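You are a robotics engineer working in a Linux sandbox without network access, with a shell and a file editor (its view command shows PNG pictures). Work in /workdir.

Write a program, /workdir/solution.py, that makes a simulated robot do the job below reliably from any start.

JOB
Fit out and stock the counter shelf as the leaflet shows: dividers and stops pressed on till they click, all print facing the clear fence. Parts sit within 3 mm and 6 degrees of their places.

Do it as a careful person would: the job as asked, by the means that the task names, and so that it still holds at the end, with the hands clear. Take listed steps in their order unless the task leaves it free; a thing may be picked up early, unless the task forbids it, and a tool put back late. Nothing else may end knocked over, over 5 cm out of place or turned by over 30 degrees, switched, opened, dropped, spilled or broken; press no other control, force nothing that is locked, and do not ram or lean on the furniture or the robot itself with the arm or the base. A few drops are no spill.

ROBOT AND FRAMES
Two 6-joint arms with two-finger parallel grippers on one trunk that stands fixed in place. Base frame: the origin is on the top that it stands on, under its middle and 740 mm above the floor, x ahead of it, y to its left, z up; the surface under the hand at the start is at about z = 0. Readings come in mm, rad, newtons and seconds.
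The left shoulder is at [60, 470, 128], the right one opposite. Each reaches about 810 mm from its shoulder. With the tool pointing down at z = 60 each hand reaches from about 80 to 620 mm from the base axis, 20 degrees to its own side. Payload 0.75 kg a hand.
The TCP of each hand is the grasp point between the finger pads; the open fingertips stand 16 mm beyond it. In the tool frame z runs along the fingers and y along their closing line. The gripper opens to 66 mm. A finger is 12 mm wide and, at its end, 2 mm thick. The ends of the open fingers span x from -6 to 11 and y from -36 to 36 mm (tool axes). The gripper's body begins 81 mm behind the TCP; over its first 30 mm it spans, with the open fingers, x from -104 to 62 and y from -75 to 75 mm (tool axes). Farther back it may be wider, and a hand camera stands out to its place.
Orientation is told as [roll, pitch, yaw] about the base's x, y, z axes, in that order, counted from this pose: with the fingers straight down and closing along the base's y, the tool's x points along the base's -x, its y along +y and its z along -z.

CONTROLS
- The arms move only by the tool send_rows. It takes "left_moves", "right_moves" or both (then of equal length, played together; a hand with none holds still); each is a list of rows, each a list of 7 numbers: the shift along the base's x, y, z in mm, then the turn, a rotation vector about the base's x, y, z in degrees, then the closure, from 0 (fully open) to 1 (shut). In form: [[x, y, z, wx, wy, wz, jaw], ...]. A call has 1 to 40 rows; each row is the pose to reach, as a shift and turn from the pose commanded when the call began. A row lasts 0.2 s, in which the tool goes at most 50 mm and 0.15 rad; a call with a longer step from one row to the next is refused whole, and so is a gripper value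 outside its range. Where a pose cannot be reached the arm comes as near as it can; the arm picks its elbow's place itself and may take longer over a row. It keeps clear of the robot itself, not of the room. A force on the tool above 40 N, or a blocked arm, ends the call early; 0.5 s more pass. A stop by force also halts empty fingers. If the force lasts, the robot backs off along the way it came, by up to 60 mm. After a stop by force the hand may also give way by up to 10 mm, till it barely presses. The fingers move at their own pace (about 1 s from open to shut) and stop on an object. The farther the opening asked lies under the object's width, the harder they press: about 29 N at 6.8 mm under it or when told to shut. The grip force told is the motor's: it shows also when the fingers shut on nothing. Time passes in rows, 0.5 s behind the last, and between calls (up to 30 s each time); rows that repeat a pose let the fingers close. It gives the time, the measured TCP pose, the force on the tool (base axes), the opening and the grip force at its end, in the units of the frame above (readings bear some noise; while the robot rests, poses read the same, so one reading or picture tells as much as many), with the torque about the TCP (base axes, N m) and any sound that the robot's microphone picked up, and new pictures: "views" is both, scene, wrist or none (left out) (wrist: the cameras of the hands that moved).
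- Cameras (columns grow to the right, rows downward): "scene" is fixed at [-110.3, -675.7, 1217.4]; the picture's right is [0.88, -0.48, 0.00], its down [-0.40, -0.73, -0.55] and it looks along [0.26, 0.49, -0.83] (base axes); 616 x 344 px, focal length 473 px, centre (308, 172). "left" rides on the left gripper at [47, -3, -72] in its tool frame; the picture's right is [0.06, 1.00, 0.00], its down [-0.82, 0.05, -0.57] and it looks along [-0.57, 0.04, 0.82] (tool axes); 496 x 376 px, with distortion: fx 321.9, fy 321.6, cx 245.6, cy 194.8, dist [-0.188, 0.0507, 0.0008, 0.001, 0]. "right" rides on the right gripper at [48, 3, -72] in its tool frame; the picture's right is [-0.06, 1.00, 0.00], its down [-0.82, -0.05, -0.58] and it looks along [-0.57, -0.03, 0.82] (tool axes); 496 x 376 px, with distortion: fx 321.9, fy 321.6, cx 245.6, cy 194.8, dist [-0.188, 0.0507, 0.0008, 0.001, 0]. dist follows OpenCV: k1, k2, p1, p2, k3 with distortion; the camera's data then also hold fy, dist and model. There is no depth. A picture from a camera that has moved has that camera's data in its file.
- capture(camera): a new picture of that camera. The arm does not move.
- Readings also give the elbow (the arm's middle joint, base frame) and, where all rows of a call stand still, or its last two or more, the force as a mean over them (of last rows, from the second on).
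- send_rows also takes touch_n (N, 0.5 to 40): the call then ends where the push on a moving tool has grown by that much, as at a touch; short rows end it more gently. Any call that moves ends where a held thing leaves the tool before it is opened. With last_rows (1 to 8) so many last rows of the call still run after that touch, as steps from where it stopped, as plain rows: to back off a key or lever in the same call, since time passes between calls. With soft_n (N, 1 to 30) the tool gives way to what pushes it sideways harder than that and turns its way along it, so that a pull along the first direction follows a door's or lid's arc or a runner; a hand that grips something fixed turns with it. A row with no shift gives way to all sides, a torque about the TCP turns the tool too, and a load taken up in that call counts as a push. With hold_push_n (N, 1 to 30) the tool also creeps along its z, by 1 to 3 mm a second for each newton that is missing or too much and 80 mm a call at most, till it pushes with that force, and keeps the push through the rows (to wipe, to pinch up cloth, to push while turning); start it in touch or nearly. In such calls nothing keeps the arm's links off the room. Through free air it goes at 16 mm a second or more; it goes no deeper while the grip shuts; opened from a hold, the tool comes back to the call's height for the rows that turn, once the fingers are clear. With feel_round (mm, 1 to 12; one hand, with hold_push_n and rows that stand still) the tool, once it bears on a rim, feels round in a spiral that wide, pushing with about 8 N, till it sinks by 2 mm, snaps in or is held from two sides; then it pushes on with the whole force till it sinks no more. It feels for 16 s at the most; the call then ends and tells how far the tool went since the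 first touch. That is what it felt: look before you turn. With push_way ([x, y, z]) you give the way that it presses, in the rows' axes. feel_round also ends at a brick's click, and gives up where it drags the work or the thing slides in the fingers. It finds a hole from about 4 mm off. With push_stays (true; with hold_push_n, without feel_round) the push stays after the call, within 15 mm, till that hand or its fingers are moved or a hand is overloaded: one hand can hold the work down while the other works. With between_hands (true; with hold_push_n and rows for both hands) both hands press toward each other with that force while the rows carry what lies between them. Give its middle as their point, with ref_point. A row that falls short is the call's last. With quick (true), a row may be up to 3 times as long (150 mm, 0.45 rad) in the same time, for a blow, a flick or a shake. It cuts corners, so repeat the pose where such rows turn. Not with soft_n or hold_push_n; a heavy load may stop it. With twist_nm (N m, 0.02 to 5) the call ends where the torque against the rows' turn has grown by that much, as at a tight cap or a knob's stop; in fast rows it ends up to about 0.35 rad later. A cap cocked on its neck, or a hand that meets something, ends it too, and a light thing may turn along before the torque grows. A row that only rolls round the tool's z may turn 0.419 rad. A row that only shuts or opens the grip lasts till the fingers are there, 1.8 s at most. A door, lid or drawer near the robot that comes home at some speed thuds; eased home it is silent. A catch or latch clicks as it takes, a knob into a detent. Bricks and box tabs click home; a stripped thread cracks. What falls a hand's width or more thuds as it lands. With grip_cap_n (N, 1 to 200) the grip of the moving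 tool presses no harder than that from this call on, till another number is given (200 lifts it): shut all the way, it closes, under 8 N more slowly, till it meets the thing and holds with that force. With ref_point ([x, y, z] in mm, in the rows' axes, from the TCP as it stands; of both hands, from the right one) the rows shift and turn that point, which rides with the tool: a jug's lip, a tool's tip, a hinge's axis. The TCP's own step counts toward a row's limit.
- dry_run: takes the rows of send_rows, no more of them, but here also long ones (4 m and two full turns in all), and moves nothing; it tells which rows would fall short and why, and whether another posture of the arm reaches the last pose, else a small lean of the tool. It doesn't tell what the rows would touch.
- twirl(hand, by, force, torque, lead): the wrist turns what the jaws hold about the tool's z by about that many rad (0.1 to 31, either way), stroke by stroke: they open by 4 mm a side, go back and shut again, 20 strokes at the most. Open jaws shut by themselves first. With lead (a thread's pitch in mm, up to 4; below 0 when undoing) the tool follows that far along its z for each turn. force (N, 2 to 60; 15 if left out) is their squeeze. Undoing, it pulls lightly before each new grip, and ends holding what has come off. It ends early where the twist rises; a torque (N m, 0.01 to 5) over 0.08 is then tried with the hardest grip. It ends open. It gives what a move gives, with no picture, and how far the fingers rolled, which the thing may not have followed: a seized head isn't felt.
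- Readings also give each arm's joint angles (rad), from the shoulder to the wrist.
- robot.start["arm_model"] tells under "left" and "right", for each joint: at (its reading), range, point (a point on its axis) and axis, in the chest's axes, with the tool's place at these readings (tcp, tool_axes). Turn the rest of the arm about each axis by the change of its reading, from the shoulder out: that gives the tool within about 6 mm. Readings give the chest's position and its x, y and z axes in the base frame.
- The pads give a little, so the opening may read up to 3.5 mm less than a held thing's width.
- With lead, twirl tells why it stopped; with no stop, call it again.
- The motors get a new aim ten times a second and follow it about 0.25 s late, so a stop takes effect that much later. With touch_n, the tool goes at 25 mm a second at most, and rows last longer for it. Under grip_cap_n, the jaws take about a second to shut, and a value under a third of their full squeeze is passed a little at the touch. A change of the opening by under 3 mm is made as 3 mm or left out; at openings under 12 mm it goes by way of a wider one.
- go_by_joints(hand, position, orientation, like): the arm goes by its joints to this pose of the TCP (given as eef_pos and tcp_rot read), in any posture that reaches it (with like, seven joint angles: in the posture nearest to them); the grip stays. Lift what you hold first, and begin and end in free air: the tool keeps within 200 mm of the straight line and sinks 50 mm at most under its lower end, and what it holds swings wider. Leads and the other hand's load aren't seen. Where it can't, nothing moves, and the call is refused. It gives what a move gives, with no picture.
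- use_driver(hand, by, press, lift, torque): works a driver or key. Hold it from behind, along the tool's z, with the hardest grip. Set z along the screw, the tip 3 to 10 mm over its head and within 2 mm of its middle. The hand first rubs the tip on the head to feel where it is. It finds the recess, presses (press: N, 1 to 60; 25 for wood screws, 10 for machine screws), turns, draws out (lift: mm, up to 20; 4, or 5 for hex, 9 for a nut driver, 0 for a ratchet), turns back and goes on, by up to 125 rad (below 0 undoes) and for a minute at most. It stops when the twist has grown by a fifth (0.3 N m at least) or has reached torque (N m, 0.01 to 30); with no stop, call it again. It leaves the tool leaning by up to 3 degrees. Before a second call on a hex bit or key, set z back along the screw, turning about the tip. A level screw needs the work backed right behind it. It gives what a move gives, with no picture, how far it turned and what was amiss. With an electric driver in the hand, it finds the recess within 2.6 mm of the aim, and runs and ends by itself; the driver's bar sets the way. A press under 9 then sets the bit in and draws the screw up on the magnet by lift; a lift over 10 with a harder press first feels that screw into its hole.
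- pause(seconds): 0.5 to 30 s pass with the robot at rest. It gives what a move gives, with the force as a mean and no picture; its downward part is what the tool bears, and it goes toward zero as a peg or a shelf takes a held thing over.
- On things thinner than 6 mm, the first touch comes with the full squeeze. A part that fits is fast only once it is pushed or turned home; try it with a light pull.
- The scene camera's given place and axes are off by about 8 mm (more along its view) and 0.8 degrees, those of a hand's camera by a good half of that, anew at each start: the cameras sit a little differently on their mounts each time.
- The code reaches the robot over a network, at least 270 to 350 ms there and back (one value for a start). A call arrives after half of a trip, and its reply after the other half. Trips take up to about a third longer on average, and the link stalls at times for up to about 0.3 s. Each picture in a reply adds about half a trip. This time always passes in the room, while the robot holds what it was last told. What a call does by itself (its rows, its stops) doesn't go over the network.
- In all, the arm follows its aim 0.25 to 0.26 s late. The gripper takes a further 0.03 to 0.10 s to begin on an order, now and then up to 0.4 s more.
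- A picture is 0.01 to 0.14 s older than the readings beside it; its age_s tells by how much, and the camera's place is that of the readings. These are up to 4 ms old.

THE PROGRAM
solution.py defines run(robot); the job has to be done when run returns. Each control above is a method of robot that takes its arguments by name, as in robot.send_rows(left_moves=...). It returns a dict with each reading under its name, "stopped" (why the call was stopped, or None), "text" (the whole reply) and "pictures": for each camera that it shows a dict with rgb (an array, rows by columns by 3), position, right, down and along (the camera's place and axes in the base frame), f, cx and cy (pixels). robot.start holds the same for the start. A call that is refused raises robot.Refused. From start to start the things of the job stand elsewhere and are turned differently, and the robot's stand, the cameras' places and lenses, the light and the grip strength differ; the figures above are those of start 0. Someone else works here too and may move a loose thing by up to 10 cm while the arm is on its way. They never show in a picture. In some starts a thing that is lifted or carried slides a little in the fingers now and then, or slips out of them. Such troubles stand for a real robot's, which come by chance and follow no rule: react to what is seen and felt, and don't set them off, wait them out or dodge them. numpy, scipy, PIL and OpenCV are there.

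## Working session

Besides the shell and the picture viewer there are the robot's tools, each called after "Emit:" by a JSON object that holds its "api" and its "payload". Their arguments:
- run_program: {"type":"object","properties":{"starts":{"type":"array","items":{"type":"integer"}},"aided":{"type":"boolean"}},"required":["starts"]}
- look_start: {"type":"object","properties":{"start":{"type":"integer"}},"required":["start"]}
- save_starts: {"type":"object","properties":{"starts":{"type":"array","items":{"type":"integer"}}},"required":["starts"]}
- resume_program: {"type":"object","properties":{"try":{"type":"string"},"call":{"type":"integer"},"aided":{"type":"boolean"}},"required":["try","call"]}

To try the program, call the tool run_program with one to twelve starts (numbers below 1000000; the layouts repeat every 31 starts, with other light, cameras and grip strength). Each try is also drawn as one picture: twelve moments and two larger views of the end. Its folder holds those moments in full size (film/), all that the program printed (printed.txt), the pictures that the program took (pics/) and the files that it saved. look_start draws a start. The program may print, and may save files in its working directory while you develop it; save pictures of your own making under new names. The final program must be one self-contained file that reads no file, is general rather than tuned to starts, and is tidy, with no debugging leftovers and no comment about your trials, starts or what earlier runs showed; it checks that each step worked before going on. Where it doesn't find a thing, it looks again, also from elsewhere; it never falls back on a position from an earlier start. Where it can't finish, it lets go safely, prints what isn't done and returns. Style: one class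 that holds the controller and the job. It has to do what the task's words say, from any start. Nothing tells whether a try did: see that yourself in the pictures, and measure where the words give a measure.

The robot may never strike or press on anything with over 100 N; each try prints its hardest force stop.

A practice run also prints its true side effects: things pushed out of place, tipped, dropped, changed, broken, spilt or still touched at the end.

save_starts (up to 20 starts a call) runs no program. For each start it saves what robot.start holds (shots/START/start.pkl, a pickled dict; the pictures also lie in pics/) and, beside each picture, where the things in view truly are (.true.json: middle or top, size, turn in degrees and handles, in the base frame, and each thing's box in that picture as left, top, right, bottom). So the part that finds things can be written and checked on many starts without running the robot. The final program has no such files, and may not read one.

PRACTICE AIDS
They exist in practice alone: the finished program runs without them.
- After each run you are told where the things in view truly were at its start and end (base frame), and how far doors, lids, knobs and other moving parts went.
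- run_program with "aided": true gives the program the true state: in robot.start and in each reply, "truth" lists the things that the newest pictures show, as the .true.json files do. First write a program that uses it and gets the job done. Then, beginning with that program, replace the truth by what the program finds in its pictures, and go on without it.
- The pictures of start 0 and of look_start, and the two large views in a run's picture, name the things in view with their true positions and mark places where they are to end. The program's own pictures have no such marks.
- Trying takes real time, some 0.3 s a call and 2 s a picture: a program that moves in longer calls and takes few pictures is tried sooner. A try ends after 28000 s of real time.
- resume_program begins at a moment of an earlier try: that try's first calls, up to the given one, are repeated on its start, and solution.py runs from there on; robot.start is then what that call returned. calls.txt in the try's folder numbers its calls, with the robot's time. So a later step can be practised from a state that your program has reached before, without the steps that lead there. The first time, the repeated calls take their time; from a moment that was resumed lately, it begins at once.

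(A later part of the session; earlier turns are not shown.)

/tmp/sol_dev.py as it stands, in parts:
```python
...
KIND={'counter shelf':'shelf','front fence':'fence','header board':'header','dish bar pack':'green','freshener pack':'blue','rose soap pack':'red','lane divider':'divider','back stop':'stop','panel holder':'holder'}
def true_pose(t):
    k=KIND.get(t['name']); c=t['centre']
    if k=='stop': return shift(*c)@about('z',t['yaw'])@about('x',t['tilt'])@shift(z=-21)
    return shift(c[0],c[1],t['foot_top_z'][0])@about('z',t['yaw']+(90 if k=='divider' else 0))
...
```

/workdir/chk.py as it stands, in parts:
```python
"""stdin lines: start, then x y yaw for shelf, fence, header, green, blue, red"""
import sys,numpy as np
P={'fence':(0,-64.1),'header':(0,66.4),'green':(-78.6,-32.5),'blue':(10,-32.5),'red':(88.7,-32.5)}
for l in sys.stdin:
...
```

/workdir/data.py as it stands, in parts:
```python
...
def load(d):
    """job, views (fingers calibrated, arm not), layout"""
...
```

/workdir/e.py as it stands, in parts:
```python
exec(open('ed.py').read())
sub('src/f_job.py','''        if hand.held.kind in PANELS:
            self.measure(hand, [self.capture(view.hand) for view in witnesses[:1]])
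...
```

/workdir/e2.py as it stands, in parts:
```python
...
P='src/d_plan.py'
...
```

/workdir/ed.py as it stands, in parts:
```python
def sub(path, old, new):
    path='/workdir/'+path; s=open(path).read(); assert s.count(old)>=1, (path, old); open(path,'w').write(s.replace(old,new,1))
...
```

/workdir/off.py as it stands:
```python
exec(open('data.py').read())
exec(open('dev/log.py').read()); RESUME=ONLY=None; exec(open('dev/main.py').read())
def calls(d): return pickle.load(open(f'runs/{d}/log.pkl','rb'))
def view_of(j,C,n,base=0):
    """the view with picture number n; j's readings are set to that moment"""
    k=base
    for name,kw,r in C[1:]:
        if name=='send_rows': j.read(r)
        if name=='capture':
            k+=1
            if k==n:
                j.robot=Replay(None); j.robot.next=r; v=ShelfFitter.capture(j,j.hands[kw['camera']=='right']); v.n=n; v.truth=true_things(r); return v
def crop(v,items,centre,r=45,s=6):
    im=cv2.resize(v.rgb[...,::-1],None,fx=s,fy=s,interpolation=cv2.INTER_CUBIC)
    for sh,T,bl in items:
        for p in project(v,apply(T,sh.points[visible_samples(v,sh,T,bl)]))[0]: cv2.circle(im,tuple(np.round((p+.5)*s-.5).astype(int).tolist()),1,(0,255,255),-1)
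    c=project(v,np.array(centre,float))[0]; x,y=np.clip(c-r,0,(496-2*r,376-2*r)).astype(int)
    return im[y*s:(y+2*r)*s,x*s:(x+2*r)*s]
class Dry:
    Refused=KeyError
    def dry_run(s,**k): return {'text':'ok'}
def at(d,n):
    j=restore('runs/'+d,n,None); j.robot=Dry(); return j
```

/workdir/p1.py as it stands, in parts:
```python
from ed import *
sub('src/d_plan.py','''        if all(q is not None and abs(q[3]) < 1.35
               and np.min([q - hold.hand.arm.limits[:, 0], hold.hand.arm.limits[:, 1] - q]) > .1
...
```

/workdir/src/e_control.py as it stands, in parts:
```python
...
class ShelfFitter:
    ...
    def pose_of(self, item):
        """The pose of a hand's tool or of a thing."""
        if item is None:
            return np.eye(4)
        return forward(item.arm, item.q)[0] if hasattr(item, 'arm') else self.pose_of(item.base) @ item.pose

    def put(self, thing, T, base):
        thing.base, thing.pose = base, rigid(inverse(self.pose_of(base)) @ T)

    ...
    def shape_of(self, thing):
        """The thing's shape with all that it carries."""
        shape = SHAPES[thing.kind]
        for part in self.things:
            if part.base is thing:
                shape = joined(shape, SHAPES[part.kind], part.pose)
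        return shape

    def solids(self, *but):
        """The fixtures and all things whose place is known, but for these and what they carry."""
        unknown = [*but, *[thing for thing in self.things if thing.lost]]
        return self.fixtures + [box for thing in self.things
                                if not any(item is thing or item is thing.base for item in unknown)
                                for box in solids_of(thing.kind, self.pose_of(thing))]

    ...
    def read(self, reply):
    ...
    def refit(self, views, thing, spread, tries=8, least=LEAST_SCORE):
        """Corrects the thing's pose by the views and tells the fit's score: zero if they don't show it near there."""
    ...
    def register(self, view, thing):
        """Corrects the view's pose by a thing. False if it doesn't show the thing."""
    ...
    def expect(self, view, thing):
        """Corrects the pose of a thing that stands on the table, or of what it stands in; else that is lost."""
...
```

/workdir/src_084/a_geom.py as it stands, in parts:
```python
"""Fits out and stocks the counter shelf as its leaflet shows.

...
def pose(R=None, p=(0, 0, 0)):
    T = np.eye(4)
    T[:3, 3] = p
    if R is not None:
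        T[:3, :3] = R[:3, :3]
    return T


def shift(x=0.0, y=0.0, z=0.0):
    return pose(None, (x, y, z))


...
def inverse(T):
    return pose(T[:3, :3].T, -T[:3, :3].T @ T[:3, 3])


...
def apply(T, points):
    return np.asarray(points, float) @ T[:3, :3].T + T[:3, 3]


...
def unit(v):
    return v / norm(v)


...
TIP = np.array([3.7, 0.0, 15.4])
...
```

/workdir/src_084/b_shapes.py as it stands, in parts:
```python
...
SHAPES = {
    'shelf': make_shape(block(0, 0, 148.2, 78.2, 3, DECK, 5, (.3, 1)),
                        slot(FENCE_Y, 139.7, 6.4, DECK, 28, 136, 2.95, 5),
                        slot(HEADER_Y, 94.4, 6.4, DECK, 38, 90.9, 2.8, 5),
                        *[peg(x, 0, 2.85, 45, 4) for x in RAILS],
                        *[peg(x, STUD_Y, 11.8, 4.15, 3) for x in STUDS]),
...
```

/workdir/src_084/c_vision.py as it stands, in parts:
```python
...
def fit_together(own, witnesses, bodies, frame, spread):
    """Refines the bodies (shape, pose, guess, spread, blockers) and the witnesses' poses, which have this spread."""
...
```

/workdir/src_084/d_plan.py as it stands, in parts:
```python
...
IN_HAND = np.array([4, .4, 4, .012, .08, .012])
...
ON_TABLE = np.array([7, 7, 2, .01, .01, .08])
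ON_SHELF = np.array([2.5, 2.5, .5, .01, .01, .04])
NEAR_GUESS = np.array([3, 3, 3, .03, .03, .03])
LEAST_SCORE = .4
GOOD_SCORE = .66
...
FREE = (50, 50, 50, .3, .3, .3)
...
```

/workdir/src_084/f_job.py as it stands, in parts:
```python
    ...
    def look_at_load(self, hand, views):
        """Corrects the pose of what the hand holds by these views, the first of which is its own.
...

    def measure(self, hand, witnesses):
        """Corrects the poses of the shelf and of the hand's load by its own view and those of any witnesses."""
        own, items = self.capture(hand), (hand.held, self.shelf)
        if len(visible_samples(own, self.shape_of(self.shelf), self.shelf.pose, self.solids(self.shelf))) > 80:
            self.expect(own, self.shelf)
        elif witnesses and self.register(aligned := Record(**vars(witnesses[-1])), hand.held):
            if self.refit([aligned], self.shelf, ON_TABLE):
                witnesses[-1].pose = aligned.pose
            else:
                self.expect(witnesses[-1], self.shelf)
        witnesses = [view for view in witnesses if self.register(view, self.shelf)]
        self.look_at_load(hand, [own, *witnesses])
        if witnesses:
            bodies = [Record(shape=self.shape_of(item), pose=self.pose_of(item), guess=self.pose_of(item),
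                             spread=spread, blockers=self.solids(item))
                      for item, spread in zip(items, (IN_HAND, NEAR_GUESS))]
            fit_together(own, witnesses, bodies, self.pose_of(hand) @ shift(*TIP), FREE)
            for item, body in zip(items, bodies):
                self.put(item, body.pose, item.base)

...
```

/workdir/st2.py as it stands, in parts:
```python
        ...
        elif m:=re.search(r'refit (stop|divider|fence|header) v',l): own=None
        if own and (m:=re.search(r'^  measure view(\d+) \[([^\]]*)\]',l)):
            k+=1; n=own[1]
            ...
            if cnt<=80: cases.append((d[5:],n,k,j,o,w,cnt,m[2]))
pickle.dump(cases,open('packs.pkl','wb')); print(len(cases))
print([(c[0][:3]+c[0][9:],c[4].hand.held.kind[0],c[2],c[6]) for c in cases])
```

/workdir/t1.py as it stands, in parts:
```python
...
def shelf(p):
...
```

```bash
cd /workdir && cat > st3.py <<'E'
exec(open('off.py').read())
import copy
def variant(self,hand,own,witnesses,mode):
    items=(hand.held,self.shelf); note=''
    if witnesses and self.register(aligned := Record(**vars(witnesses[-1])), hand.held):
        if self.refit([aligned], self.shelf, ON_TABLE):
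            witnesses[-1].pose = aligned.pose
        else:
            self.expect(witnesses[-1], self.shelf)
    if mode==1:
        line=abs(self.shelf.pose[:3,:2].T@unit(witnesses[-1].pose[:3,3]-self.pose_of(hand)[:3,3]))
        T=self.shelf.pose
        s=self.refit([own],self.shelf,np.r_[.5+6*line**2,.5,.002,.002,.002],12); note=f'{s:.2f}'
    if mode==2:
        s=self.refit([own],self.shelf,np.r_[4,4,1,.003,.003,.005],12); note=f'{s:.2f}'
    witnesses = [view for view in witnesses if self.register(view, self.shelf)]
    self.look_at_load(hand, [own, *witnesses])
    if witnesses:
        bodies = [Record(shape=self.shape_of(item), pose=self.pose_of(item), guess=self.pose_of(item), spread=spread, blockers=self.solids(item)) for item, spread in zip(items, (IN_HAND, NEAR_GUESS))]
        fit_together(own, witnesses, bodies, self.pose_of(hand) @ shift(*TIP), FREE)
        for item, body in zip(items, bodies): self.put(item, body.pose, item.base)
    return note+('' if witnesses else 'X')
E_=[]
for case in pickle.load(open('packs.pkl','rb')):
    row=[]; notes=[]
    for mode in (0,1,2):
        d,n,k,j,o,w,cnt,_=copy.deepcopy(case); hand=o.hand; th=hand.held
        notes.append(variant(j,hand,o,[w],mode))
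        S=[t for t in o.truth if t['name']=='counter shelf']; P=[t for t in o.truth if KIND.get(t['name'])==th.kind]
        if not S or not P: break
        row.append(apply(inverse(j.shelf.pose)@j.pose_of(th),SHAPES[th.kind].middle)-apply(inverse(true_pose(S[0])),P[0]['centre']))
    else:
        line=abs(j.shelf.pose[:3,:2].T@unit(w.pose[:3,3]-j.pose_of(hand)[:3,3]))
        print(d,th.kind,k,cnt,line,*row,notes,flush=True); E_.append(row)
E_=np.array(E_); np.set_printoptions(precision=2); print(np.sqrt((E_**2).mean(0)),abs(E_).max(0))
E
time python3 st3.py
```

```text
060_start184 red 1 74 [0.4 0.8] [-0.   0.2 -0.5] [-0.   0.2 -0.5] [-0.   0.2 -0.6] ['', '0.59', '0.61']
060_start185 green 1 57 [0.1 1. ] [0.9 0.1 0.6] [0.9 0.1 0.6] [0.9 0.1 0.6] ['', '0.76', '0.76']
060_start186 red 1 61 [0.9 0.5] [-0.6  0.2  0.7] [-0.6  0.2  0.7] [-0.5  0.2  0.7] ['', '0.76', '0.77']
060_start190 green 1 57 [0.3 0.9] [-0.1 -0.1 -0.4] [-0.1 -0.1 -0.4] [-0.1 -0.1 -0.4] ['', '0.77', '0.77']
060_start190 red 1 51 [0.7 0.7] [-0.6  0.1  0.6] [-0.6  0.1  0.6] [-0.6  0.1  0.6] ['', '0.79', '0.78']
060_start194 red 1 75 [0.9 0.5] [-1.7  0.8  0.7] [-2.4  1.   0.7] [-0.6  0.2  0.6] ['', '0.59', '0.62']
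065_start205 red 1 74 [0.1 1. ] [ 0.3 -0.2  0.3] [ 0.3 -0.2  0.3] [ 0.3 -0.3  0.3] ['', '0.70', '0.71']
068_start1 red 1 75 [0.7 0.7] [ 0.4 -0.7  0.4] [ 0.4 -0.7  0.4] [ 0.4 -0.7  0.4] ['', '0.70', '0.72']
068_start2 green 1 60 [0.4 0.9] [0.  0.4 1.1] [0.1 0.2 1.2] [0.1 0.2 1.2] ['', '0.73', '0.74']
068_start4 green 1 58 [0.3 0.9] [0.4 0.3 0.1] [0.4 0.3 0.1] [0.4 0.3 0.1] ['', '0.75', '0.76']
068_start4 red 1 65 [0.7 0.7] [ 0.  -0.1  0.9] [ 0.  -0.1  0.9] [ 0.  -0.   0.9] ['', '0.73', '0.74']
069_start4 red 1 65 [0.6 0.7] [-0.3  0.3  1.5] [-0.3  0.2  1.3] [-0.3  0.2  1.3] ['', '0.73', '0.74']
073_start216 green 1 54 [0.1 1. ] [0.5 0.7 0.1] [0.5 0.6 0.1] [0.5 0.6 0.1] ['', '0.72', '0.74']
073_start216 red 1 70 [0.2 1. ] [ 0.4 -0.3  7.9] [ 0.4 -0.3  7.9] [ 0.8 -2.   6.8] ['', '0.00', '0.48']
073_start216 red 2 69 [0.1 0.9] [-0.1  0.6 -0.3] [-0.1  0.6 -0.3] [-0.1  0.6 -0.3] ['', '0.66', '0.71']
073_start219 green 1 63 [0.4 0.9] [-0.2  0.4  0.4] [-0.2  0.4  0.4] [-0.2  0.4  0.4] ['', '0.76', '0.78']
073_start219 green 2 60 [0.7 0.7] [ 0.7  0.3 -0.1] [ 0.7  0.3 -0.2] [ 0.7  0.4 -0.2] ['', '0.71', '0.74']
073_start219 green 3 70 [0.4 0.9] [ 0.1  0.6 -0.2] [ 0.6 -0.8 -0.1] [ 0.5 -0.5 -0.2] ['', '0.70', '0.71']
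073_start219 red 2 64 [0.4 0.9] [ 0.7 -1.3  1.4] [0.3 0.4 0.3] [0.3 0.4 0.3] ['', '0.72', '0.74']
073_start219 red 1 69 [0.4 0.9] [0.6 0.3 0.4] [0.7 0.3 0.4] [0.6 0.3 0.4] ['', '0.59', '0.66']
073_start223 green 1 53 [0.5 0.9] [-0.9  0.5  0.1] [-0.9  0.4  0. ] [-0.9  0.4  0. ] ['', '0.78', '0.78']
073_start223 red 1 67 [0.7 0.6] [-0.7 -0.2 -0. ] [-0.7 -0.2 -0. ] [-0.7 -0.2 -0. ] ['', '0.68', '0.69']
073_start225 red 1 48 [0.9 0.5] [-2.3  0.7  0.7] [-0.2 -0.2  0.3] [-0.2 -0.2  0.3] ['', '0.75', '0.76']
075_start234 green 1 72 [0.3 0.9] [ 0.6 -0.3 -0.6] [ 0.6 -0.3 -0.6] [ 0.6 -0.3 -0.6] ['', '0.75', '0.74']
075_start234 red 1 59 [0.8 0.5] [0.7 0.4 0.5] [0.2 0.2 0.5] [0.2 0.2 0.5] ['', '0.74', '0.74']
075_start236 red 1 50 [0.2 1. ] [-0.2 -1.1 -0.2] [0.2 0.7 0.2] [0.3 0.7 0.3] ['', '0.76', '0.79']
075_start237 red 1 71 [0.1 1. ] [0.6 1.5 0.9] [ 1.3 -0.7  0.4] [ 1.3 -0.7  0.4] ['', '0.69', '0.71']
077_start242 red 1 56 [0.9 0.5] [-3.1  1.4  0.7] [-0.9  0.3  0.5] [-0.9  0.2  0.5] ['', '0.70', '0.73']
077_start242 red 2 54 [0.8 0.5] [-4.7  2.5  2.1] [-0.5 -0.   0.6] [-6.3  1.8  2. ] ['', '0.67', '0.44']
077_start242 green 1 67 [0.6 0.8] [-0.6  0.5  0.6] [-0.6  0.4  0.6] [-0.6  0.4  0.6] ['', '0.71', '0.73']
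077_start243 green 1 62 [0.3 0.9] [-0.4  0.7  0.4] [-0.4  0.7  0.4] [-0.4  0.7  0.4] ['', '0.75', '0.76']
077_start243 red 1 71 [0.3 0.9] [ 0.  -0.4  0. ] [ 0.  -0.3  0. ] [ 0.  -0.3  0. ] ['', '0.74', '0.75']
077_start253 red 1 52 [0.7 0.7] [-0.3  0.2  0.6] [-0.4  0.1  0.7] [-0.4  0.1  0.7] ['', '0.69', '0.71']
077_start254 green 1 63 [0.4 0.8] [-0.2 -0.1  0.3] [-0.2 -0.1  0.3] [-0.2 -0.1  0.3] ['', '0.74', '0.75']
084_start268 red 1 57 [0.1 1. ] [-0.2 -0.8  0.2] [-0.2 -0.6  0.2] [-0.2 -0.6  0.2] ['', '0.69', '0.77']
084_start270 green 1 60 [0.4 0.9] [-0.6  0.8  0. ] [-0.6  0.9  0.1] [-0.6  0.9  0.1] ['', '0.75', '0.76']
084_start271 red 1 59 [0.6 0.8] [0.3 0.3 0.2] [0.2 0.3 0.2] [0.2 0.3 0.2] ['', '0.77', '0.79']
084_start272 red 1 44 [0.9 0.5] [-2.5  1.7  0.5] [0.1 0.7 0.2] [0.1 0.7 0.2] ['', '0.74', '0.75']
084_start273 red 1 65 [0.9 0.5] [-0.5  0.2  0.5] [-2.2  1.   0.7] [-0.5  0.3  0.5] ['', '0.60', '0.79']
084_start274 green 1 60 [0. 1.] [-0.6  0.2 -0. ] [-0.5  0.5  0.1] [-0.6  0.4  0.1] ['', '0.74', '0.74']
084_start274 red 1 74 [0.6 0.8] [ 0.1 -0.5  0.1] [ 0.1 -0.5  0.1] [ 0.1 -0.5  0.1] ['', '0.78', '0.78']
084_start275 red 1 48 [0.9 0.5] [-2.1  0.9  0.6] [-0.6  0.3  0.4] [-0.6  0.3  0.4] ['', '0.79', '0.80']
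084_start275 red 2 41 [0.8 0.5] [-4.5  2.4  1.9] [-0.9  0.2  0.3] [-0.9  0.2  0.5] ['', '0.76', '0.78']
084_start275 red 3 50 [0.9 0.5] [-6.2  2.4  1.2] [-1.3  0.   0.2] [-1.3  0.   0.2] ['', '0.79', '0.81']
084_start275 red 4 51 [0.8 0.5] [-5.9  2.8  2.1] [-0.4 -0.1 -0.1] [-0.4 -0.1 -0.1] ['', '0.83', '0.84']
084_start275 red 5 73 [0.9 0.5] [-5.6  2.4  1. ] [-1.7  0.4  0.2] [-1.8  0.4  0.2] ['', '0.78', '0.78']
084_start275 red 6 79 [0.8 0.5] [-3.8  1.9  1.7] [-0.1 -0.2  0.3] [-0.1 -0.2  0.3] ['', '0.78', '0.78']
[[2.05 1.06 1.41]
 [0.75 0.46 1.24]
 [1.1  0.57 1.13]] [[6.2  2.83 7.85]
 [2.39 1.04 7.85]
 [6.33 2.04 6.81]]
real	6m10.806s
user	6m12.569s
sys	0m1.910s
```

```bash
cd /workdir && cat runs/0[6-8]*/say.txt | grep -E "^ +register\(view[0-9]+ (stop|divider|fence|header|green|blue|red)\)" | sed -E 's/^( +)register\(view[0-9]+ ([a-z]+)\) -> ([A-Za-z]+).*/\1\2 \3/' | sort | uniq -c
python3 - <<'E'
s=open('st3.py').read()
s=s.replace("""    witnesses = [view for""","""    if mode==3:
        s=self.refit([own],self.shelf,np.r_[6,3,1,.003,.003,.005],16,.5); note=f'{s:.2f}'
    if mode==4:
        s=self.refit([own],self.shelf,np.r_[6,2,1,.003,.003,.003],24,.5); note=f'{s:.2f}'
    witnesses = [view for""").replace("(0,1,2)","(3,4)").replace("for case in pickle.load(open('packs.pkl','rb')):","import sys\nfor case in pickle.load(open('packs.pkl','rb'))[int(sys.argv[1])::2]:")
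open('st4.py','w').write(s)
E
(OMP_NUM_THREADS=1 python3 st4.py 0 > o0.txt &  OMP_NUM_THREADS=1 python3 st4.py 1 > o1.txt; wait); cat o0.txt o1.txt | cut -c1-130
```

```text
     17     green True
      3     red False
     16     red True
     15   green True
     33   red True
060_start184 red 1 74 [0.4 0.8] [-0.   0.2 -0.6] [-0.   0.2 -0.6] ['0.60', '0.60']
060_start186 red 1 61 [0.9 0.5] [-0.5  0.2  0.7] [-0.5  0.2  0.7] ['0.77', '0.77']
060_start190 red 1 51 [0.7 0.7] [-0.6  0.1  0.6] [-0.6  0.1  0.6] ['0.78', '0.78']
065_start205 red 1 74 [0.1 1. ] [ 0.3 -0.3  0.3] [ 0.3 -0.3  0.3] ['0.71', '0.71']
068_start2 green 1 60 [0.4 0.9] [0.1 0.2 1.2] [0.1 0.2 1.2] ['0.74', '0.74']
068_start4 red 1 65 [0.7 0.7] [ 0.  -0.1  0.9] [ 0.  -0.   0.9] ['0.74', '0.73']
073_start216 green 1 54 [0.1 1. ] [0.5 0.6 0.1] [0.5 0.6 0.1] ['0.74', '0.74']
073_start216 red 2 69 [0.1 0.9] [-0.1  0.6 -0.3] [-0.1  0.6 -0.3] ['0.71', '0.69']
073_start219 green 2 60 [0.7 0.7] [ 0.7  0.4 -0.2] [ 0.7  0.4 -0.2] ['0.74', '0.72']
073_start219 red 2 64 [0.4 0.9] [0.3 0.4 0.3] [0.3 0.4 0.3] ['0.74', '0.73']
073_start223 green 1 53 [0.5 0.9] [-0.9  0.4  0. ] [-0.9  0.4  0. ] ['0.78', '0.78']
073_start225 red 1 48 [0.9 0.5] [-0.2 -0.2  0.3] [-0.3 -0.2  0.3] ['0.76', '0.76']
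075_start234 red 1 59 [0.8 0.5] [0.2 0.2 0.5] [0.2 0.2 0.5] ['0.74', '0.74']
075_start237 red 1 71 [0.1 1. ] [ 1.4 -0.8  0.4] [ 1.4 -0.8  0.4] ['0.71', '0.71']
077_start242 red 2 54 [0.8 0.5] [-0.5  0.   0.6] [-0.5  0.   0.6] ['0.69', '0.70']
077_start243 green 1 62 [0.3 0.9] [-0.4  0.7  0.4] [-0.4  0.7  0.4] ['0.76', '0.76']
077_start253 red 1 52 [0.7 0.7] [-0.4  0.1  0.7] [-0.4  0.1  0.7] ['0.71', '0.71']
084_start268 red 1 57 [0.1 1. ] [-0.1 -0.8  0.2] [-0.2 -0.6  0.2] ['0.77', '0.76']
084_start271 red 1 59 [0.6 0.8] [0.2 0.3 0.2] [0.2 0.3 0.2] ['0.80', '0.80']
084_start273 red 1 65 [0.9 0.5] [-0.5  0.3  0.5] [-2.2  1.1  0.7] ['0.79', '0.62']
084_start274 red 1 74 [0.6 0.8] [ 0.1 -0.5  0.1] [ 0.1 -0.5  0.1] ['0.78', '0.78']
084_start275 red 2 41 [0.8 0.5] [-1.1  0.2  0.4] [-1.1  0.3  0.4] ['0.78', '0.79']
084_start275 red 4 51 [0.8 0.5] [-0.4 -0.1 -0.1] [-0.4 -0.1 -0.1] ['0.82', '0.83']
084_start275 red 6 79 [0.8 0.5] [-0.1 -0.2  0.3] [-0.1 -0.2  0.3] ['0.78', '0.78']
[[0.54 0.4  0.49]
 [0.7  0.43 0.5 ]] [[1.41 0.79 1.18]
 [2.23 1.05 1.17]]
060_start185 green 1 57 [0.1 1. ] [0.9 0.1 0.6] [0.9 0.1 0.6] ['0.76', '0.76']
060_start190 green 1 57 [0.3 0.9] [-0.1 -0.1 -0.4] [-0.1 -0.1 -0.4] ['0.77', '0.77']
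060_start194 red 1 75 [0.9 0.5] [-2.4  1.   0.7] [-2.2  1.   0.7] ['0.60', '0.60']
068_start1 red 1 75 [0.7 0.7] [ 0.4 -0.7  0.4] [ 0.4 -0.7  0.4] ['0.72', '0.72']
068_start4 green 1 58 [0.3 0.9] [0.4 0.3 0.1] [0.4 0.3 0.1] ['0.76', '0.76']
069_start4 red 1 65 [0.6 0.7] [-0.3  0.2  1.3] [-0.3  0.2  1.3] ['0.74', '0.74']
073_start216 red 1 70 [0.2 1. ] [ 0.4 -0.3  7.9] [ 0.4 -0.3  7.9] ['0.00', '0.00']
073_start219 green 1 63 [0.4 0.9] [-0.2  0.4  0.4] [-0.2  0.3  0.4] ['0.78', '0.77']
073_start219 green 3 70 [0.4 0.9] [ 0.5 -0.5 -0.2] [ 0.5 -0.6 -0.2] ['0.71', '0.70']
073_start219 red 1 69 [0.4 0.9] [0.7 0.3 0.4] [0.7 0.2 0.4] ['0.66', '0.65']
073_start223 red 1 67 [0.7 0.6] [-0.7 -0.2 -0. ] [-0.7 -0.2 -0. ] ['0.68', '0.68']
075_start234 green 1 72 [0.3 0.9] [ 0.6 -0.3 -0.6] [ 0.6 -0.3 -0.6] ['0.74', '0.74']
075_start236 red 1 50 [0.2 1. ] [0.3 0.7 0.3] [0.3 0.7 0.3] ['0.79', '0.79']
077_start242 red 1 56 [0.9 0.5] [-3.1  1.4  0.7] [-3.1  1.4  0.7] ['0.00', '0.00']
077_start242 green 1 67 [0.6 0.8] [-0.6  0.5  0.6] [-0.6  0.4  0.6] ['0.73', '0.72']
077_start243 red 1 71 [0.3 0.9] [-2.6  0.1 -0. ] [ 0.  -0.3  0. ] ['0.54', '0.74']
077_start254 green 1 63 [0.4 0.8] [-0.2 -0.1  0.3] [-0.2 -0.1  0.3] ['0.76', '0.75']
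084_start270 green 1 60 [0.4 0.9] [-0.6  0.9  0.1] [-0.6  0.9  0.1] ['0.76', '0.76']
084_start272 red 1 44 [0.9 0.5] [0.1 0.7 0.2] [0.1 0.7 0.2] ['0.74', '0.74']
084_start274 green 1 60 [0. 1.] [-0.5  0.4  0.1] [-0.5  0.4  0.1] ['0.74', '0.74']
084_start275 red 1 48 [0.9 0.5] [-0.6  0.3  0.4] [-0.6  0.3  0.4] ['0.80', '0.80']
084_start275 red 3 50 [0.9 0.5] [-1.4  0.   0.2] [-1.3  0.   0.2] ['0.81', '0.80']
084_start275 red 5 73 [0.9 0.5] [-1.8  0.4  0.2] [-1.7  0.4  0.2] ['0.79', '0.78']
[[1.17 0.53 1.7 ]
 [1.02 0.54 1.7 ]] [[3.14 1.36 7.85]
 [3.14 1.36 7.85]]
```

```bash
cd /workdir && sed -i "s/r'^  measure view/r'^ +measure view/" st2.py && python3 st2.py | head -1 && python3 - <<'E'
s=open('st4.py').read()
s=s.replace("""    witnesses = [view for""","""    if mode==5:
        s=self.refit([own],self.shelf,np.r_[5,3,1,.003,.003,.005],32,GOOD_SCORE); note=f'{s:.2f}'
    witnesses = [view for""").replace("(3,4)","(0,5)")
open('st5.py','w').write(s)
E
(OMP_NUM_THREADS=1 python3 st5.py 0 > o0.txt &  OMP_NUM_THREADS=1 python3 st5.py 1 > o1.txt; wait); cat o0.txt o1.txt | python3 -c "
import sys,re
for l in sys.stdin:
    v=re.findall(r'\[([-\d\. ]+)\]',l)
    if l[0]!='0': print(l.rstrip()); continue
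    a,b=[[float(x) for x in s.split()] for s in v[1:3]]
    if max(map(abs,a[:2]+b[:2]))>1.05 or \"'0.00'\" in l: print(l.rstrip())
"
```

```text
83
060_start184 red 1 74 [0.4 0.8] [-0.   0.2 -0.5] [-0.   0.2 -0.5] ['', '0.00']
060_start190 red 2 69 [0.6 0.7] [ 0.  -0.  -0.5] [ 0.  -0.  -0.5] ['', '0.00']
061_start196 red 2 79 [0.4 0.9] [ 0.5 -0.7 -0.5] [ 0.5 -0.7 -0.5] ['', '0.00']
068_start1 red 2 79 [0.7 0.7] [ 0.7 -1.4  1.2] [ 1.1 -2.1  1.4] ['', '0.75']
068_start2 green 2 34 [0.4 0.9] [ 0.1 -0.9  1.2] [ 0.2 -1.1  1.2] ['', '0.78']
069_start4 red 2 59 [0.6 0.7] [-0.6  1.6  1. ] [-0.1  0.9  0.8] ['', '0.74']
073_start219 green 3 68 [0.7 0.7] [ 2.  -1.6  1.4] [ 2.  -1.5  1.4] ['', '0.79']
073_start219 green 5 60 [0.4 0.9] [ 0.8 -1.2  1. ] [ 0.7 -1.2  1. ] ['', '0.76']
073_start219 green 9 46 [0.4 0.9] [ 0.4 -1.   0.3] [ 0.5 -1.4  0.6] ['', '0.83']
073_start219 red 3 64 [0.4 0.9] [ 0.7 -1.3  1.4] [0.3 0.4 0.3] ['', '0.74']
073_start225 red 2 58 [0.8 0.5] [-2.7  1.5  0.8] [-0.  -0.4 -0.1] ['', '0.70']
075_start236 red 1 50 [0.2 1. ] [-0.2 -1.1 -0.2] [0.3 0.7 0.3] ['', '0.79']
075_start237 red 1 71 [0.1 1. ] [0.6 1.5 0.9] [ 1.4 -0.8  0.4] ['', '0.71']
077_start242 red 2 54 [0.8 0.5] [-4.7  2.5  2.1] [-4.7  2.5  2.1] ['', '0.00']
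084_start270 green 2 67 [0.4 0.9] [-1.1  0.2  0.2] [-1.   0.1  0.2] ['', '0.74']
084_start272 red 2 49 [0.8 0.5] [-3.4  1.1  0.6] [ 0.1 -0.6 -0.4] ['', '0.67']
084_start275 red 1 48 [0.9 0.5] [-2.1  0.9  0.6] [-0.6  0.3  0.4] ['', '0.80']
084_start275 red 3 50 [0.9 0.5] [-6.2  2.4  1.2] [-1.4  0.   0.2] ['', '0.81']
084_start275 red 5 73 [0.9 0.5] [-5.6  2.4  1. ] [-1.8  0.4  0.2] ['', '0.78']
084_start275 red 2 69 [0.9 0.5] [ 0.3  0.1 -0.6] [ 2.3 -0.4 -0.9] ['', '0.73']
[[1.73 1.   0.73]
 [1.03 0.78 0.65]] [[6.2  2.48 2.12]
 [4.69 2.48 2.12]]
060_start186 red 1 61 [0.9 0.5] [-0.6  0.2  0.7] [-0.6  0.2  0.7] ['', '0.00']
060_start194 red 1 75 [0.9 0.5] [-1.7  0.8  0.7] [-1.7  0.8  0.7] ['', '0.00']
068_start4 green 2 49 [0.3 0.9] [0.2 1.3 0.5] [0.3 1.1 0.7] ['', '0.79']
073_start216 red 1 70 [0.2 1. ] [ 0.4 -0.3  7.9] [ 0.4 -0.3  7.9] ['', '0.00']
073_start219 green 7 56 [0.7 0.7] [ 1.7 -1.7  1.2] [ 1.7 -1.7  1.2] ['', '0.81']
073_start219 red 2 49 [0.1 1. ] [-0.1 -1.9  0.4] [-0.2  0.7 -0.1] ['', '0.67']
073_start219 red 1 69 [0.4 0.9] [0.6 0.3 0.4] [0.6 0.3 0.4] ['', '0.00']
073_start225 red 1 48 [0.9 0.5] [-2.3  0.7  0.7] [-0.2 -0.2  0.3] ['', '0.76']
077_start242 red 1 56 [0.9 0.5] [-3.1  1.4  0.7] [-3.1  1.4  0.7] ['', '0.00']
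077_start253 red 2 47 [0.7 0.7] [-0.9 -1.1  0.1] [-1.  -1.1  0.1] ['', '0.69']
084_start272 red 1 44 [0.9 0.5] [-2.5  1.7  0.5] [0.1 0.7 0.2] ['', '0.74']
084_start273 red 1 65 [0.9 0.5] [-0.5  0.2  0.5] [-0.5  0.2  0.5] ['', '0.00']
084_start275 red 2 41 [0.8 0.5] [-4.5  2.4  1.9] [-1.1  0.2  0.4] ['', '0.78']
084_start275 red 4 51 [0.8 0.5] [-5.9  2.8  2.1] [-0.4 -0.1 -0.1] ['', '0.82']
084_start275 red 6 79 [0.8 0.5] [-3.8  1.9  1.7] [-0.1 -0.2  0.3] ['', '0.78']
[[1.61 0.99 1.44]
 [0.79 0.62 1.33]] [[5.86 2.83 7.85]
 [3.14 1.73 7.85]]
```

```bash
cd /workdir && python3 - <<'E'
s=open('st5.py').read()
s=s.replace("""    witnesses = [view for""","""    if mode==6:
        line=abs(self.shelf.pose[:3,:2].T@unit(witnesses[-1].pose[:3,3]-self.pose_of(hand)[:3,3]))
        s=self.refit([own],self.shelf,np.r_[.5+6*line**2,.5,.002,.002,.002],12,GOOD_SCORE); note=f'{s:.2f}'
    if mode==7:
        s=self.refit([own],self.shelf,np.r_[4,2,.5,.002,.002,.002],12,GOOD_SCORE); note=f'{s:.2f}'
    witnesses = [view for""").replace("(0,5)","(6,7)")
open('st6.py','w').write(s)
E
cat > st7.py <<'E'
import sys,re
for l in sys.stdin:
    v=re.findall(r'\[([-\d\. ]+)\]',l)
    if l[0]!='0': print(l.rstrip()); continue
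    a,b=[[float(x) for x in s.split()] for s in v[1:3]]
    if max(map(abs,a[:2]+b[:2]))>1.25 or "'0.00'" in l: print(l.rstrip())
E
(OMP_NUM_THREADS=1 python3 st6.py 0 > o0.txt &  OMP_NUM_THREADS=1 python3 st6.py 1 > o1.txt; wait); cat o0.txt o1.txt | python3 st7.py
```

```text
060_start184 red 1 74 [0.4 0.8] [-0.   0.2 -0.5] [-0.   0.2 -0.5] ['0.00', '0.00']
060_start190 red 2 69 [0.6 0.7] [ 0.  -0.  -0.5] [ 0.  -0.  -0.5] ['0.00', '0.00']
061_start196 red 2 79 [0.4 0.9] [ 0.5 -0.7 -0.5] [ 0.5 -0.7 -0.5] ['0.00', '0.00']
068_start1 red 2 79 [0.7 0.7] [ 0.5 -1.5  0.5] [ 0.2 -1.4  0.6] ['0.67', '0.69']
073_start216 red 2 69 [0.1 0.9] [-0.1  0.6 -0.3] [-0.1  0.7 -0.3] ['0.00', '0.66']
073_start219 green 3 68 [0.7 0.7] [ 2.  -1.5  1.4] [ 2.  -1.5  1.4] ['0.76', '0.77']
073_start219 green 9 46 [0.4 0.9] [ 0.5 -1.4  0.6] [ 0.5 -1.4  0.6] ['0.83', '0.83']
073_start225 red 2 58 [0.8 0.5] [-2.7  1.5  0.8] [-2.7  1.5  0.8] ['0.00', '0.00']
075_start237 red 1 71 [0.1 1. ] [ 1.3 -0.7  0.4] [ 1.4 -0.8  0.4] ['0.69', '0.71']
077_start242 green 2 43 [0.6 0.8] [ 0.1 -0.7  0. ] [ 0.  -0.8  0. ] ['0.00', '0.72']
084_start275 red 3 50 [0.9 0.5] [-1.3  0.   0.2] [-1.3  0.   0.2] ['0.79', '0.79']
084_start275 red 5 73 [0.9 0.5] [-1.7  0.4  0.2] [-1.7  0.4  0.2] ['0.78', '0.78']
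[[0.75 0.67 0.54]
 [0.76 0.68 0.54]] [[2.69 1.54 1.37]
 [2.69 1.54 1.37]]
060_start194 red 1 75 [0.9 0.5] [-1.7  0.8  0.7] [-1.7  0.8  0.7] ['0.00', '0.00']
073_start216 red 1 70 [0.2 1. ] [ 0.4 -0.3  7.9] [ 0.4 -0.3  7.9] ['0.00', '0.00']
073_start219 green 7 56 [0.7 0.7] [ 1.7 -1.7  1.2] [ 1.7 -1.7  1.2] ['0.80', '0.80']
073_start219 red 2 49 [0.1 1. ] [-0.1 -1.9  0.4] [-0.1 -1.9  0.4] ['0.00', '0.00']
073_start219 red 1 69 [0.4 0.9] [0.6 0.3 0.4] [0.6 0.3 0.4] ['0.00', '0.00']
084_start273 red 1 65 [0.9 0.5] [-0.5  0.2  0.5] [-0.5  0.3  0.5] ['0.00', '0.75']
[[0.63 0.65 1.33]
 [0.63 0.64 1.33]] [[1.75 1.9  7.85]
 [1.75 1.9  7.85]]
```

```bash
cd /workdir && cat > e10.py <<'E'
from ed import sub
sub('src/f_job.py','''    def measure(self, hand, witnesses):
''','''    def place_shelf_by(self, witness, load):
        """Corrects the shelf's pose by the witness's view, once that has been lined up with the load."""
        if self.register(aligned := Record(**vars(witness)), load):
            if self.refit([aligned], self.shelf, ON_TABLE):
                witness.pose = aligned.pose
            else:
                self.expect(witness, self.shelf)

    def measure(self, hand, witnesses):
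''')
sub('src/f_job.py','''        elif witnesses and self.register(aligned := Record(**vars(witnesses[-1])), hand.held):
            if self.refit([aligned], self.shelf, ON_TABLE):
                witnesses[-1].pose = aligned.pose
            else:
                self.expect(witnesses[-1], self.shelf)
''','''        elif witnesses:
            self.place_shelf_by(witnesses[-1], hand.held)
            self.refit([own], self.shelf, BY_ITS_CORNER, 12, GOOD_SCORE)
''')
sub('src/d_plan.py','''NEAR_GUESS =''','''BY_ITS_CORNER = np.array([4, 2, .5, .002, .002, .002])
NEAR_GUESS =''')
E
python3 e10.py && cat mk.sh && ./mk.sh None None && awk 'length>120' src/*.py
```

```text
#!/bin/bash
# mk.sh [RESUME tuple] [ONLY tuple]
cd /workdir; echo "RESUME=${1:-None}; ONLY=${2:-None}" > dev/opt.py; python3 build.py dev/log.py dev/opt.py dev/main.py $3
2678 lines
```

Emit:
{"api": "run_program", "payload": {"starts": [275,272,242,225], "aided": true}}

```text
start 275: the program ran to its end; ended at 1396 s after 801 calls; force stops 0; side effects: none; picture: runs/085_start275/film.png
truly, at the start (base frame, mm): counter shelf middle [310.0, -100.0, 19.0], turned -90.0 degrees; front fence middle [457.0, -249.0, 25.0], turned -89.0 degrees; header board middle [505.0, -248.0, 76.0], turned -89.0 degrees; dish bar pack middle [278.0, -311.0, 34.0], turned -172.0 degrees; freshener pack middle [150.0, -249.0, 45.0], turned -161.0 degrees; rose soap pack middle [215.0, -398.0, 38.0], turned 116.0 degrees; lane divider middle [222.0, 90.0, 28.0], turned -87.0 degrees; lane divider middle [391.0, 98.0, 28.0], turned -101.0 degrees; lane divider middle [312.0, 164.0, 28.0], turned -67.0 degrees; lane divider middle [177.0, 245.0, 28.0], turned -82.0 degrees; back stop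 middle [435.0, 40.0, 6.0], turned 81.0 degrees; back stop middle [155.0, -4.0, 6.0], turned 11.0 degrees; back stop middle [416.0, 206.0, 6.0], turned 26.0 degrees; panel holder middle [481.0, -249.0, 13.0], turned -89.0 degrees; figure three tile middle [395.0, 393.0, 35.0], turned -90.0 degrees; figure four tile middle [325.0, 417.0, 35.0], turned -90.0 degrees
truly, at the end (base frame, mm): counter shelf middle [310.0, -100.0, 19.0], turned -90.0 degrees; front fence middle [246.0, -100.0, 35.0], turned -90.0 degrees; header board middle [378.0, -100.0, 86.0], turned -90.0 degrees; dish bar pack middle [276.0, -22.0, 52.0], turned -90.0 degrees; freshener pack middle [277.0, -110.0, 63.0], turned -90.0 degrees; rose soap pack middle [278.0, -189.0, 56.0], turned -90.0 degrees; lane divider middle [310.0, -76.0, 46.0], turned 90.0 degrees; lane divider middle [310.0, -144.0, 46.0], turned 90.0 degrees; lane divider middle [310.0, -233.0, 46.0], turned -90.0 degrees; lane divider middle [310.0, 33.0, 46.0], turned -90.0 degrees; back stop middle [311.0, -110.0, 39.0], turned -91.0 degrees; back stop middle [311.0, -189.0, 39.0], turned -90.0 degrees; figure five tile middle [325.0, 465.0, 35.0], turned -90.0 degrees; figure four tile middle [325.0, 417.0, 35.0], turned -90.0 degrees; figure one tile middle [395.0, 441.0, 35.0], turned -90.0 degrees; figure three tile middle [395.0, 393.0, 35.0], turned -90.0 degrees
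Trouble: the held divider is not seen.
The shelf is fitted out and stocked.

start 272: the program ran to its end; ended at 1317 s after 700 calls; force stops 0; side effects: none; picture: runs/085_start272/film.png
truly, at the start (base frame, mm): counter shelf middle [260.0, -50.0, 19.0], turned -90.0 degrees; front fence middle [407.0, -268.0, 25.0], turned -81.0 degrees; header board middle [454.0, -261.0, 76.0], turned -81.0 degrees; dish bar pack middle [21.0, -132.0, 34.0], turned -118.0 degrees; freshener pack middle [331.0, -354.0, 45.0], turned 87.0 degrees; rose soap pack middle [258.0, -442.0, 38.0], turned -3.0 degrees; lane divider middle [151.0, 143.0, 28.0], turned -106.0 degrees; lane divider middle [207.0, 204.0, 28.0], turned -92.0 degrees; lane divider middle [309.0, 247.0, 28.0], turned -91.0 degrees; lane divider middle [299.0, 169.0, 28.0], turned -95.0 degrees; back stop middle [445.0, -46.0, 6.0], turned 136.0 degrees; back stop middle [414.0, 258.0, 6.0], turned -1.0 degrees; back stop middle [399.0, 85.0, 6.0], turned 17.0 degrees; panel holder middle [431.0, -265.0, 13.0], turned -81.0 degrees; counter shelf leaflet middle [618.0, 42.0, 133.0], turned -90.0 degrees; figure three tile middle [345.0, 443.0, 35.0], turned -90.0 degrees
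truly, at the end (base frame, mm): counter shelf middle [260.0, -50.0, 19.0], turned -90.0 degrees; front fence middle [196.0, -50.0, 35.0], turned -90.0 degrees; header board middle [326.0, -50.0, 86.0], turned -90.0 degrees; dish bar pack middle [227.0, 29.0, 52.0], turned -89.0 degrees; freshener pack middle [228.0, -60.0, 63.0], turned -90.0 degrees; rose soap pack middle [228.0, -139.0, 56.0], turned -90.0 degrees; lane divider middle [260.0, -26.0, 46.0], turned 90.0 degrees; lane divider middle [260.0, 83.0, 46.0], turned 90.0 degrees; lane divider middle [260.0, -183.0, 46.0], turned 90.0 degrees; lane divider middle [260.0, -94.0, 46.0], turned 90.0 degrees; back stop middle [261.0, 29.0, 39.0], turned -91.0 degrees; figure nine tile middle [345.0, 539.0, 35.0], turned -90.0 degrees; figure one tile middle [345.0, 491.0, 35.0], turned -90.0 degrees; figure five tile middle [275.0, 515.0, 35.0], turned -90.0 degrees; figure seven tile middle [345.0, 587.0, 35.0], turned -90.0 degrees; figure three tile middle [345.0, 443.0, 35.0], turned -90.0 degrees
The shelf is fitted out and stocked.

start 242: the program ran to its end; ended at 1479 s after 804 calls; force stops 0; side effects: none; picture: runs/085_start242/film.png
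truly, at the start (base frame, mm): counter shelf middle [310.0, -100.0, 19.0], turned -90.0 degrees; front fence middle [475.0, -332.0, 25.0], turned -92.0 degrees; header board middle [523.0, -334.0, 76.0], turned -92.0 degrees; dish bar pack middle [115.0, -185.0, 34.0], turned 62.0 degrees; freshener pack middle [167.0, -320.0, 45.0], turned 151.0 degrees; rose soap pack middle [336.0, -375.0, 38.0], turned 39.0 degrees; lane divider middle [386.0, 79.0, 28.0], turned -93.0 degrees; lane divider middle [183.0, 158.0, 28.0], turned -90.0 degrees; lane divider middle [350.0, 140.0, 28.0], turned -82.0 degrees; lane divider middle [224.0, 224.0, 28.0], turned -83.0 degrees; back stop middle [164.0, 286.0, 6.0], turned -92.0 degrees; back stop middle [142.0, -86.0, 6.0], turned -81.0 degrees; back stop middle [333.0, 315.0, 6.0], turned 13.0 degrees; figure three tile middle [395.0, 393.0, 35.0], turned -90.0 degrees; figure four tile middle [325.0, 417.0, 35.0], turned -90.0 degrees; counter shelf leaflet middle [634.0, 45.0, 133.0], turned -89.0 degrees
truly, at the end (base frame, mm): counter shelf middle [310.0, -100.0, 19.0], turned -90.0 degrees; front fence middle [246.0, -99.0, 35.0], turned -90.0 degrees; header board middle [376.0, -99.0, 86.0], turned -90.0 degrees; dish bar pack middle [278.0, -21.0, 52.0], turned -90.0 degrees; freshener pack middle [278.0, -109.0, 63.0], turned -90.0 degrees; rose soap pack middle [277.0, -188.0, 56.0], turned -90.0 degrees; lane divider middle [310.0, -233.0, 46.0], turned 90.0 degrees; lane divider middle [310.0, 33.0, 46.0], turned -90.0 degrees; lane divider middle [310.0, -144.0, 46.0], turned -90.0 degrees; lane divider middle [310.0, -76.0, 46.0], turned 90.0 degrees; back stop middle [311.0, -188.0, 39.0], turned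 -90.0 degrees; back stop middle [311.0, -110.0, 39.0], turned -90.0 degrees; rupee tile middle [325.0, 513.0, 35.0], turned -90.0 degrees; figure five tile middle [325.0, 465.0, 35.0], turned -90.0 degrees; figure nine tile middle [395.0, 489.0, 35.0], turned -90.0 degrees; figure holder middle [360.0, 465.0, 8.0], turned -90.0 degrees
Trouble: the looks at the divider disagree.
The shelf is fitted out and stocked.

start 225: the program ran to its end; ended at 1466 s after 882 calls; force stops 0; side effects: none; picture: runs/085_start225/film.png
truly, at the start (base frame, mm): counter shelf middle [260.0, -100.0, 19.0], turned -90.0 degrees; front fence middle [393.0, -268.0, 25.0], turned -99.0 degrees; header board middle [440.0, -276.0, 76.0], turned -99.0 degrees; dish bar pack middle [108.0, -193.0, 34.0], turned 80.0 degrees; freshener pack middle [127.0, -322.0, 45.0], turned -39.0 degrees; rose soap pack middle [277.0, -508.0, 38.0], turned -79.0 degrees; lane divider middle [192.0, 93.0, 28.0], turned -65.0 degrees; lane divider middle [342.0, 143.0, 28.0], turned -71.0 degrees; lane divider middle [265.0, 193.0, 28.0], turned -86.0 degrees; lane divider middle [258.0, 274.0, 28.0], turned -99.0 degrees; back stop middle [104.0, 186.0, 6.0], turned 130.0 degrees; back stop middle [394.0, -71.0, 6.0], turned -160.0 degrees; back stop middle [433.0, 255.0, 6.0], turned -136.0 degrees; panel holder middle [417.0, -272.0, 13.0], turned -99.0 degrees; counter shelf leaflet middle [607.0, 3.0, 133.0], turned -91.0 degrees; figure three tile middle [345.0, 393.0, 35.0], turned -90.0 degrees
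truly, at the end (base frame, mm): counter shelf middle [260.0, -100.0, 19.0], turned -90.0 degrees; front fence middle [196.0, -100.0, 35.0], turned -90.0 degrees; header board middle [326.0, -100.0, 86.0], turned -90.0 degrees; dish bar pack middle [227.0, -21.0, 52.0], turned -90.0 degrees; freshener pack middle [227.0, -110.0, 63.0], turned -90.0 degrees; rose soap pack middle [227.0, -188.0, 56.0], turned -90.0 degrees; lane divider middle [260.0, 33.0, 46.0], turned -90.0 degrees; lane divider middle [260.0, -76.0, 46.0], turned 90.0 degrees; lane divider middle [260.0, -233.0, 46.0], turned -90.0 degrees; lane divider middle [260.0, -144.0, 46.0], turned 90.0 degrees; back stop middle [261.0, -110.0, 39.0], turned 90.0 degrees; figure seven tile middle [345.0, 537.0, 35.0], turned -90.0 degrees; figure nine tile middle [345.0, 489.0, 35.0], turned -90.0 degrees; rupee tile middle [275.0, 513.0, 35.0], turned -90.0 degrees; figure one tile middle [345.0, 441.0, 35.0], turned -90.0 degrees; figure five tile middle [275.0, 465.0, 35.0], turned -90.0 degrees
The shelf is fitted out and stocked.
```

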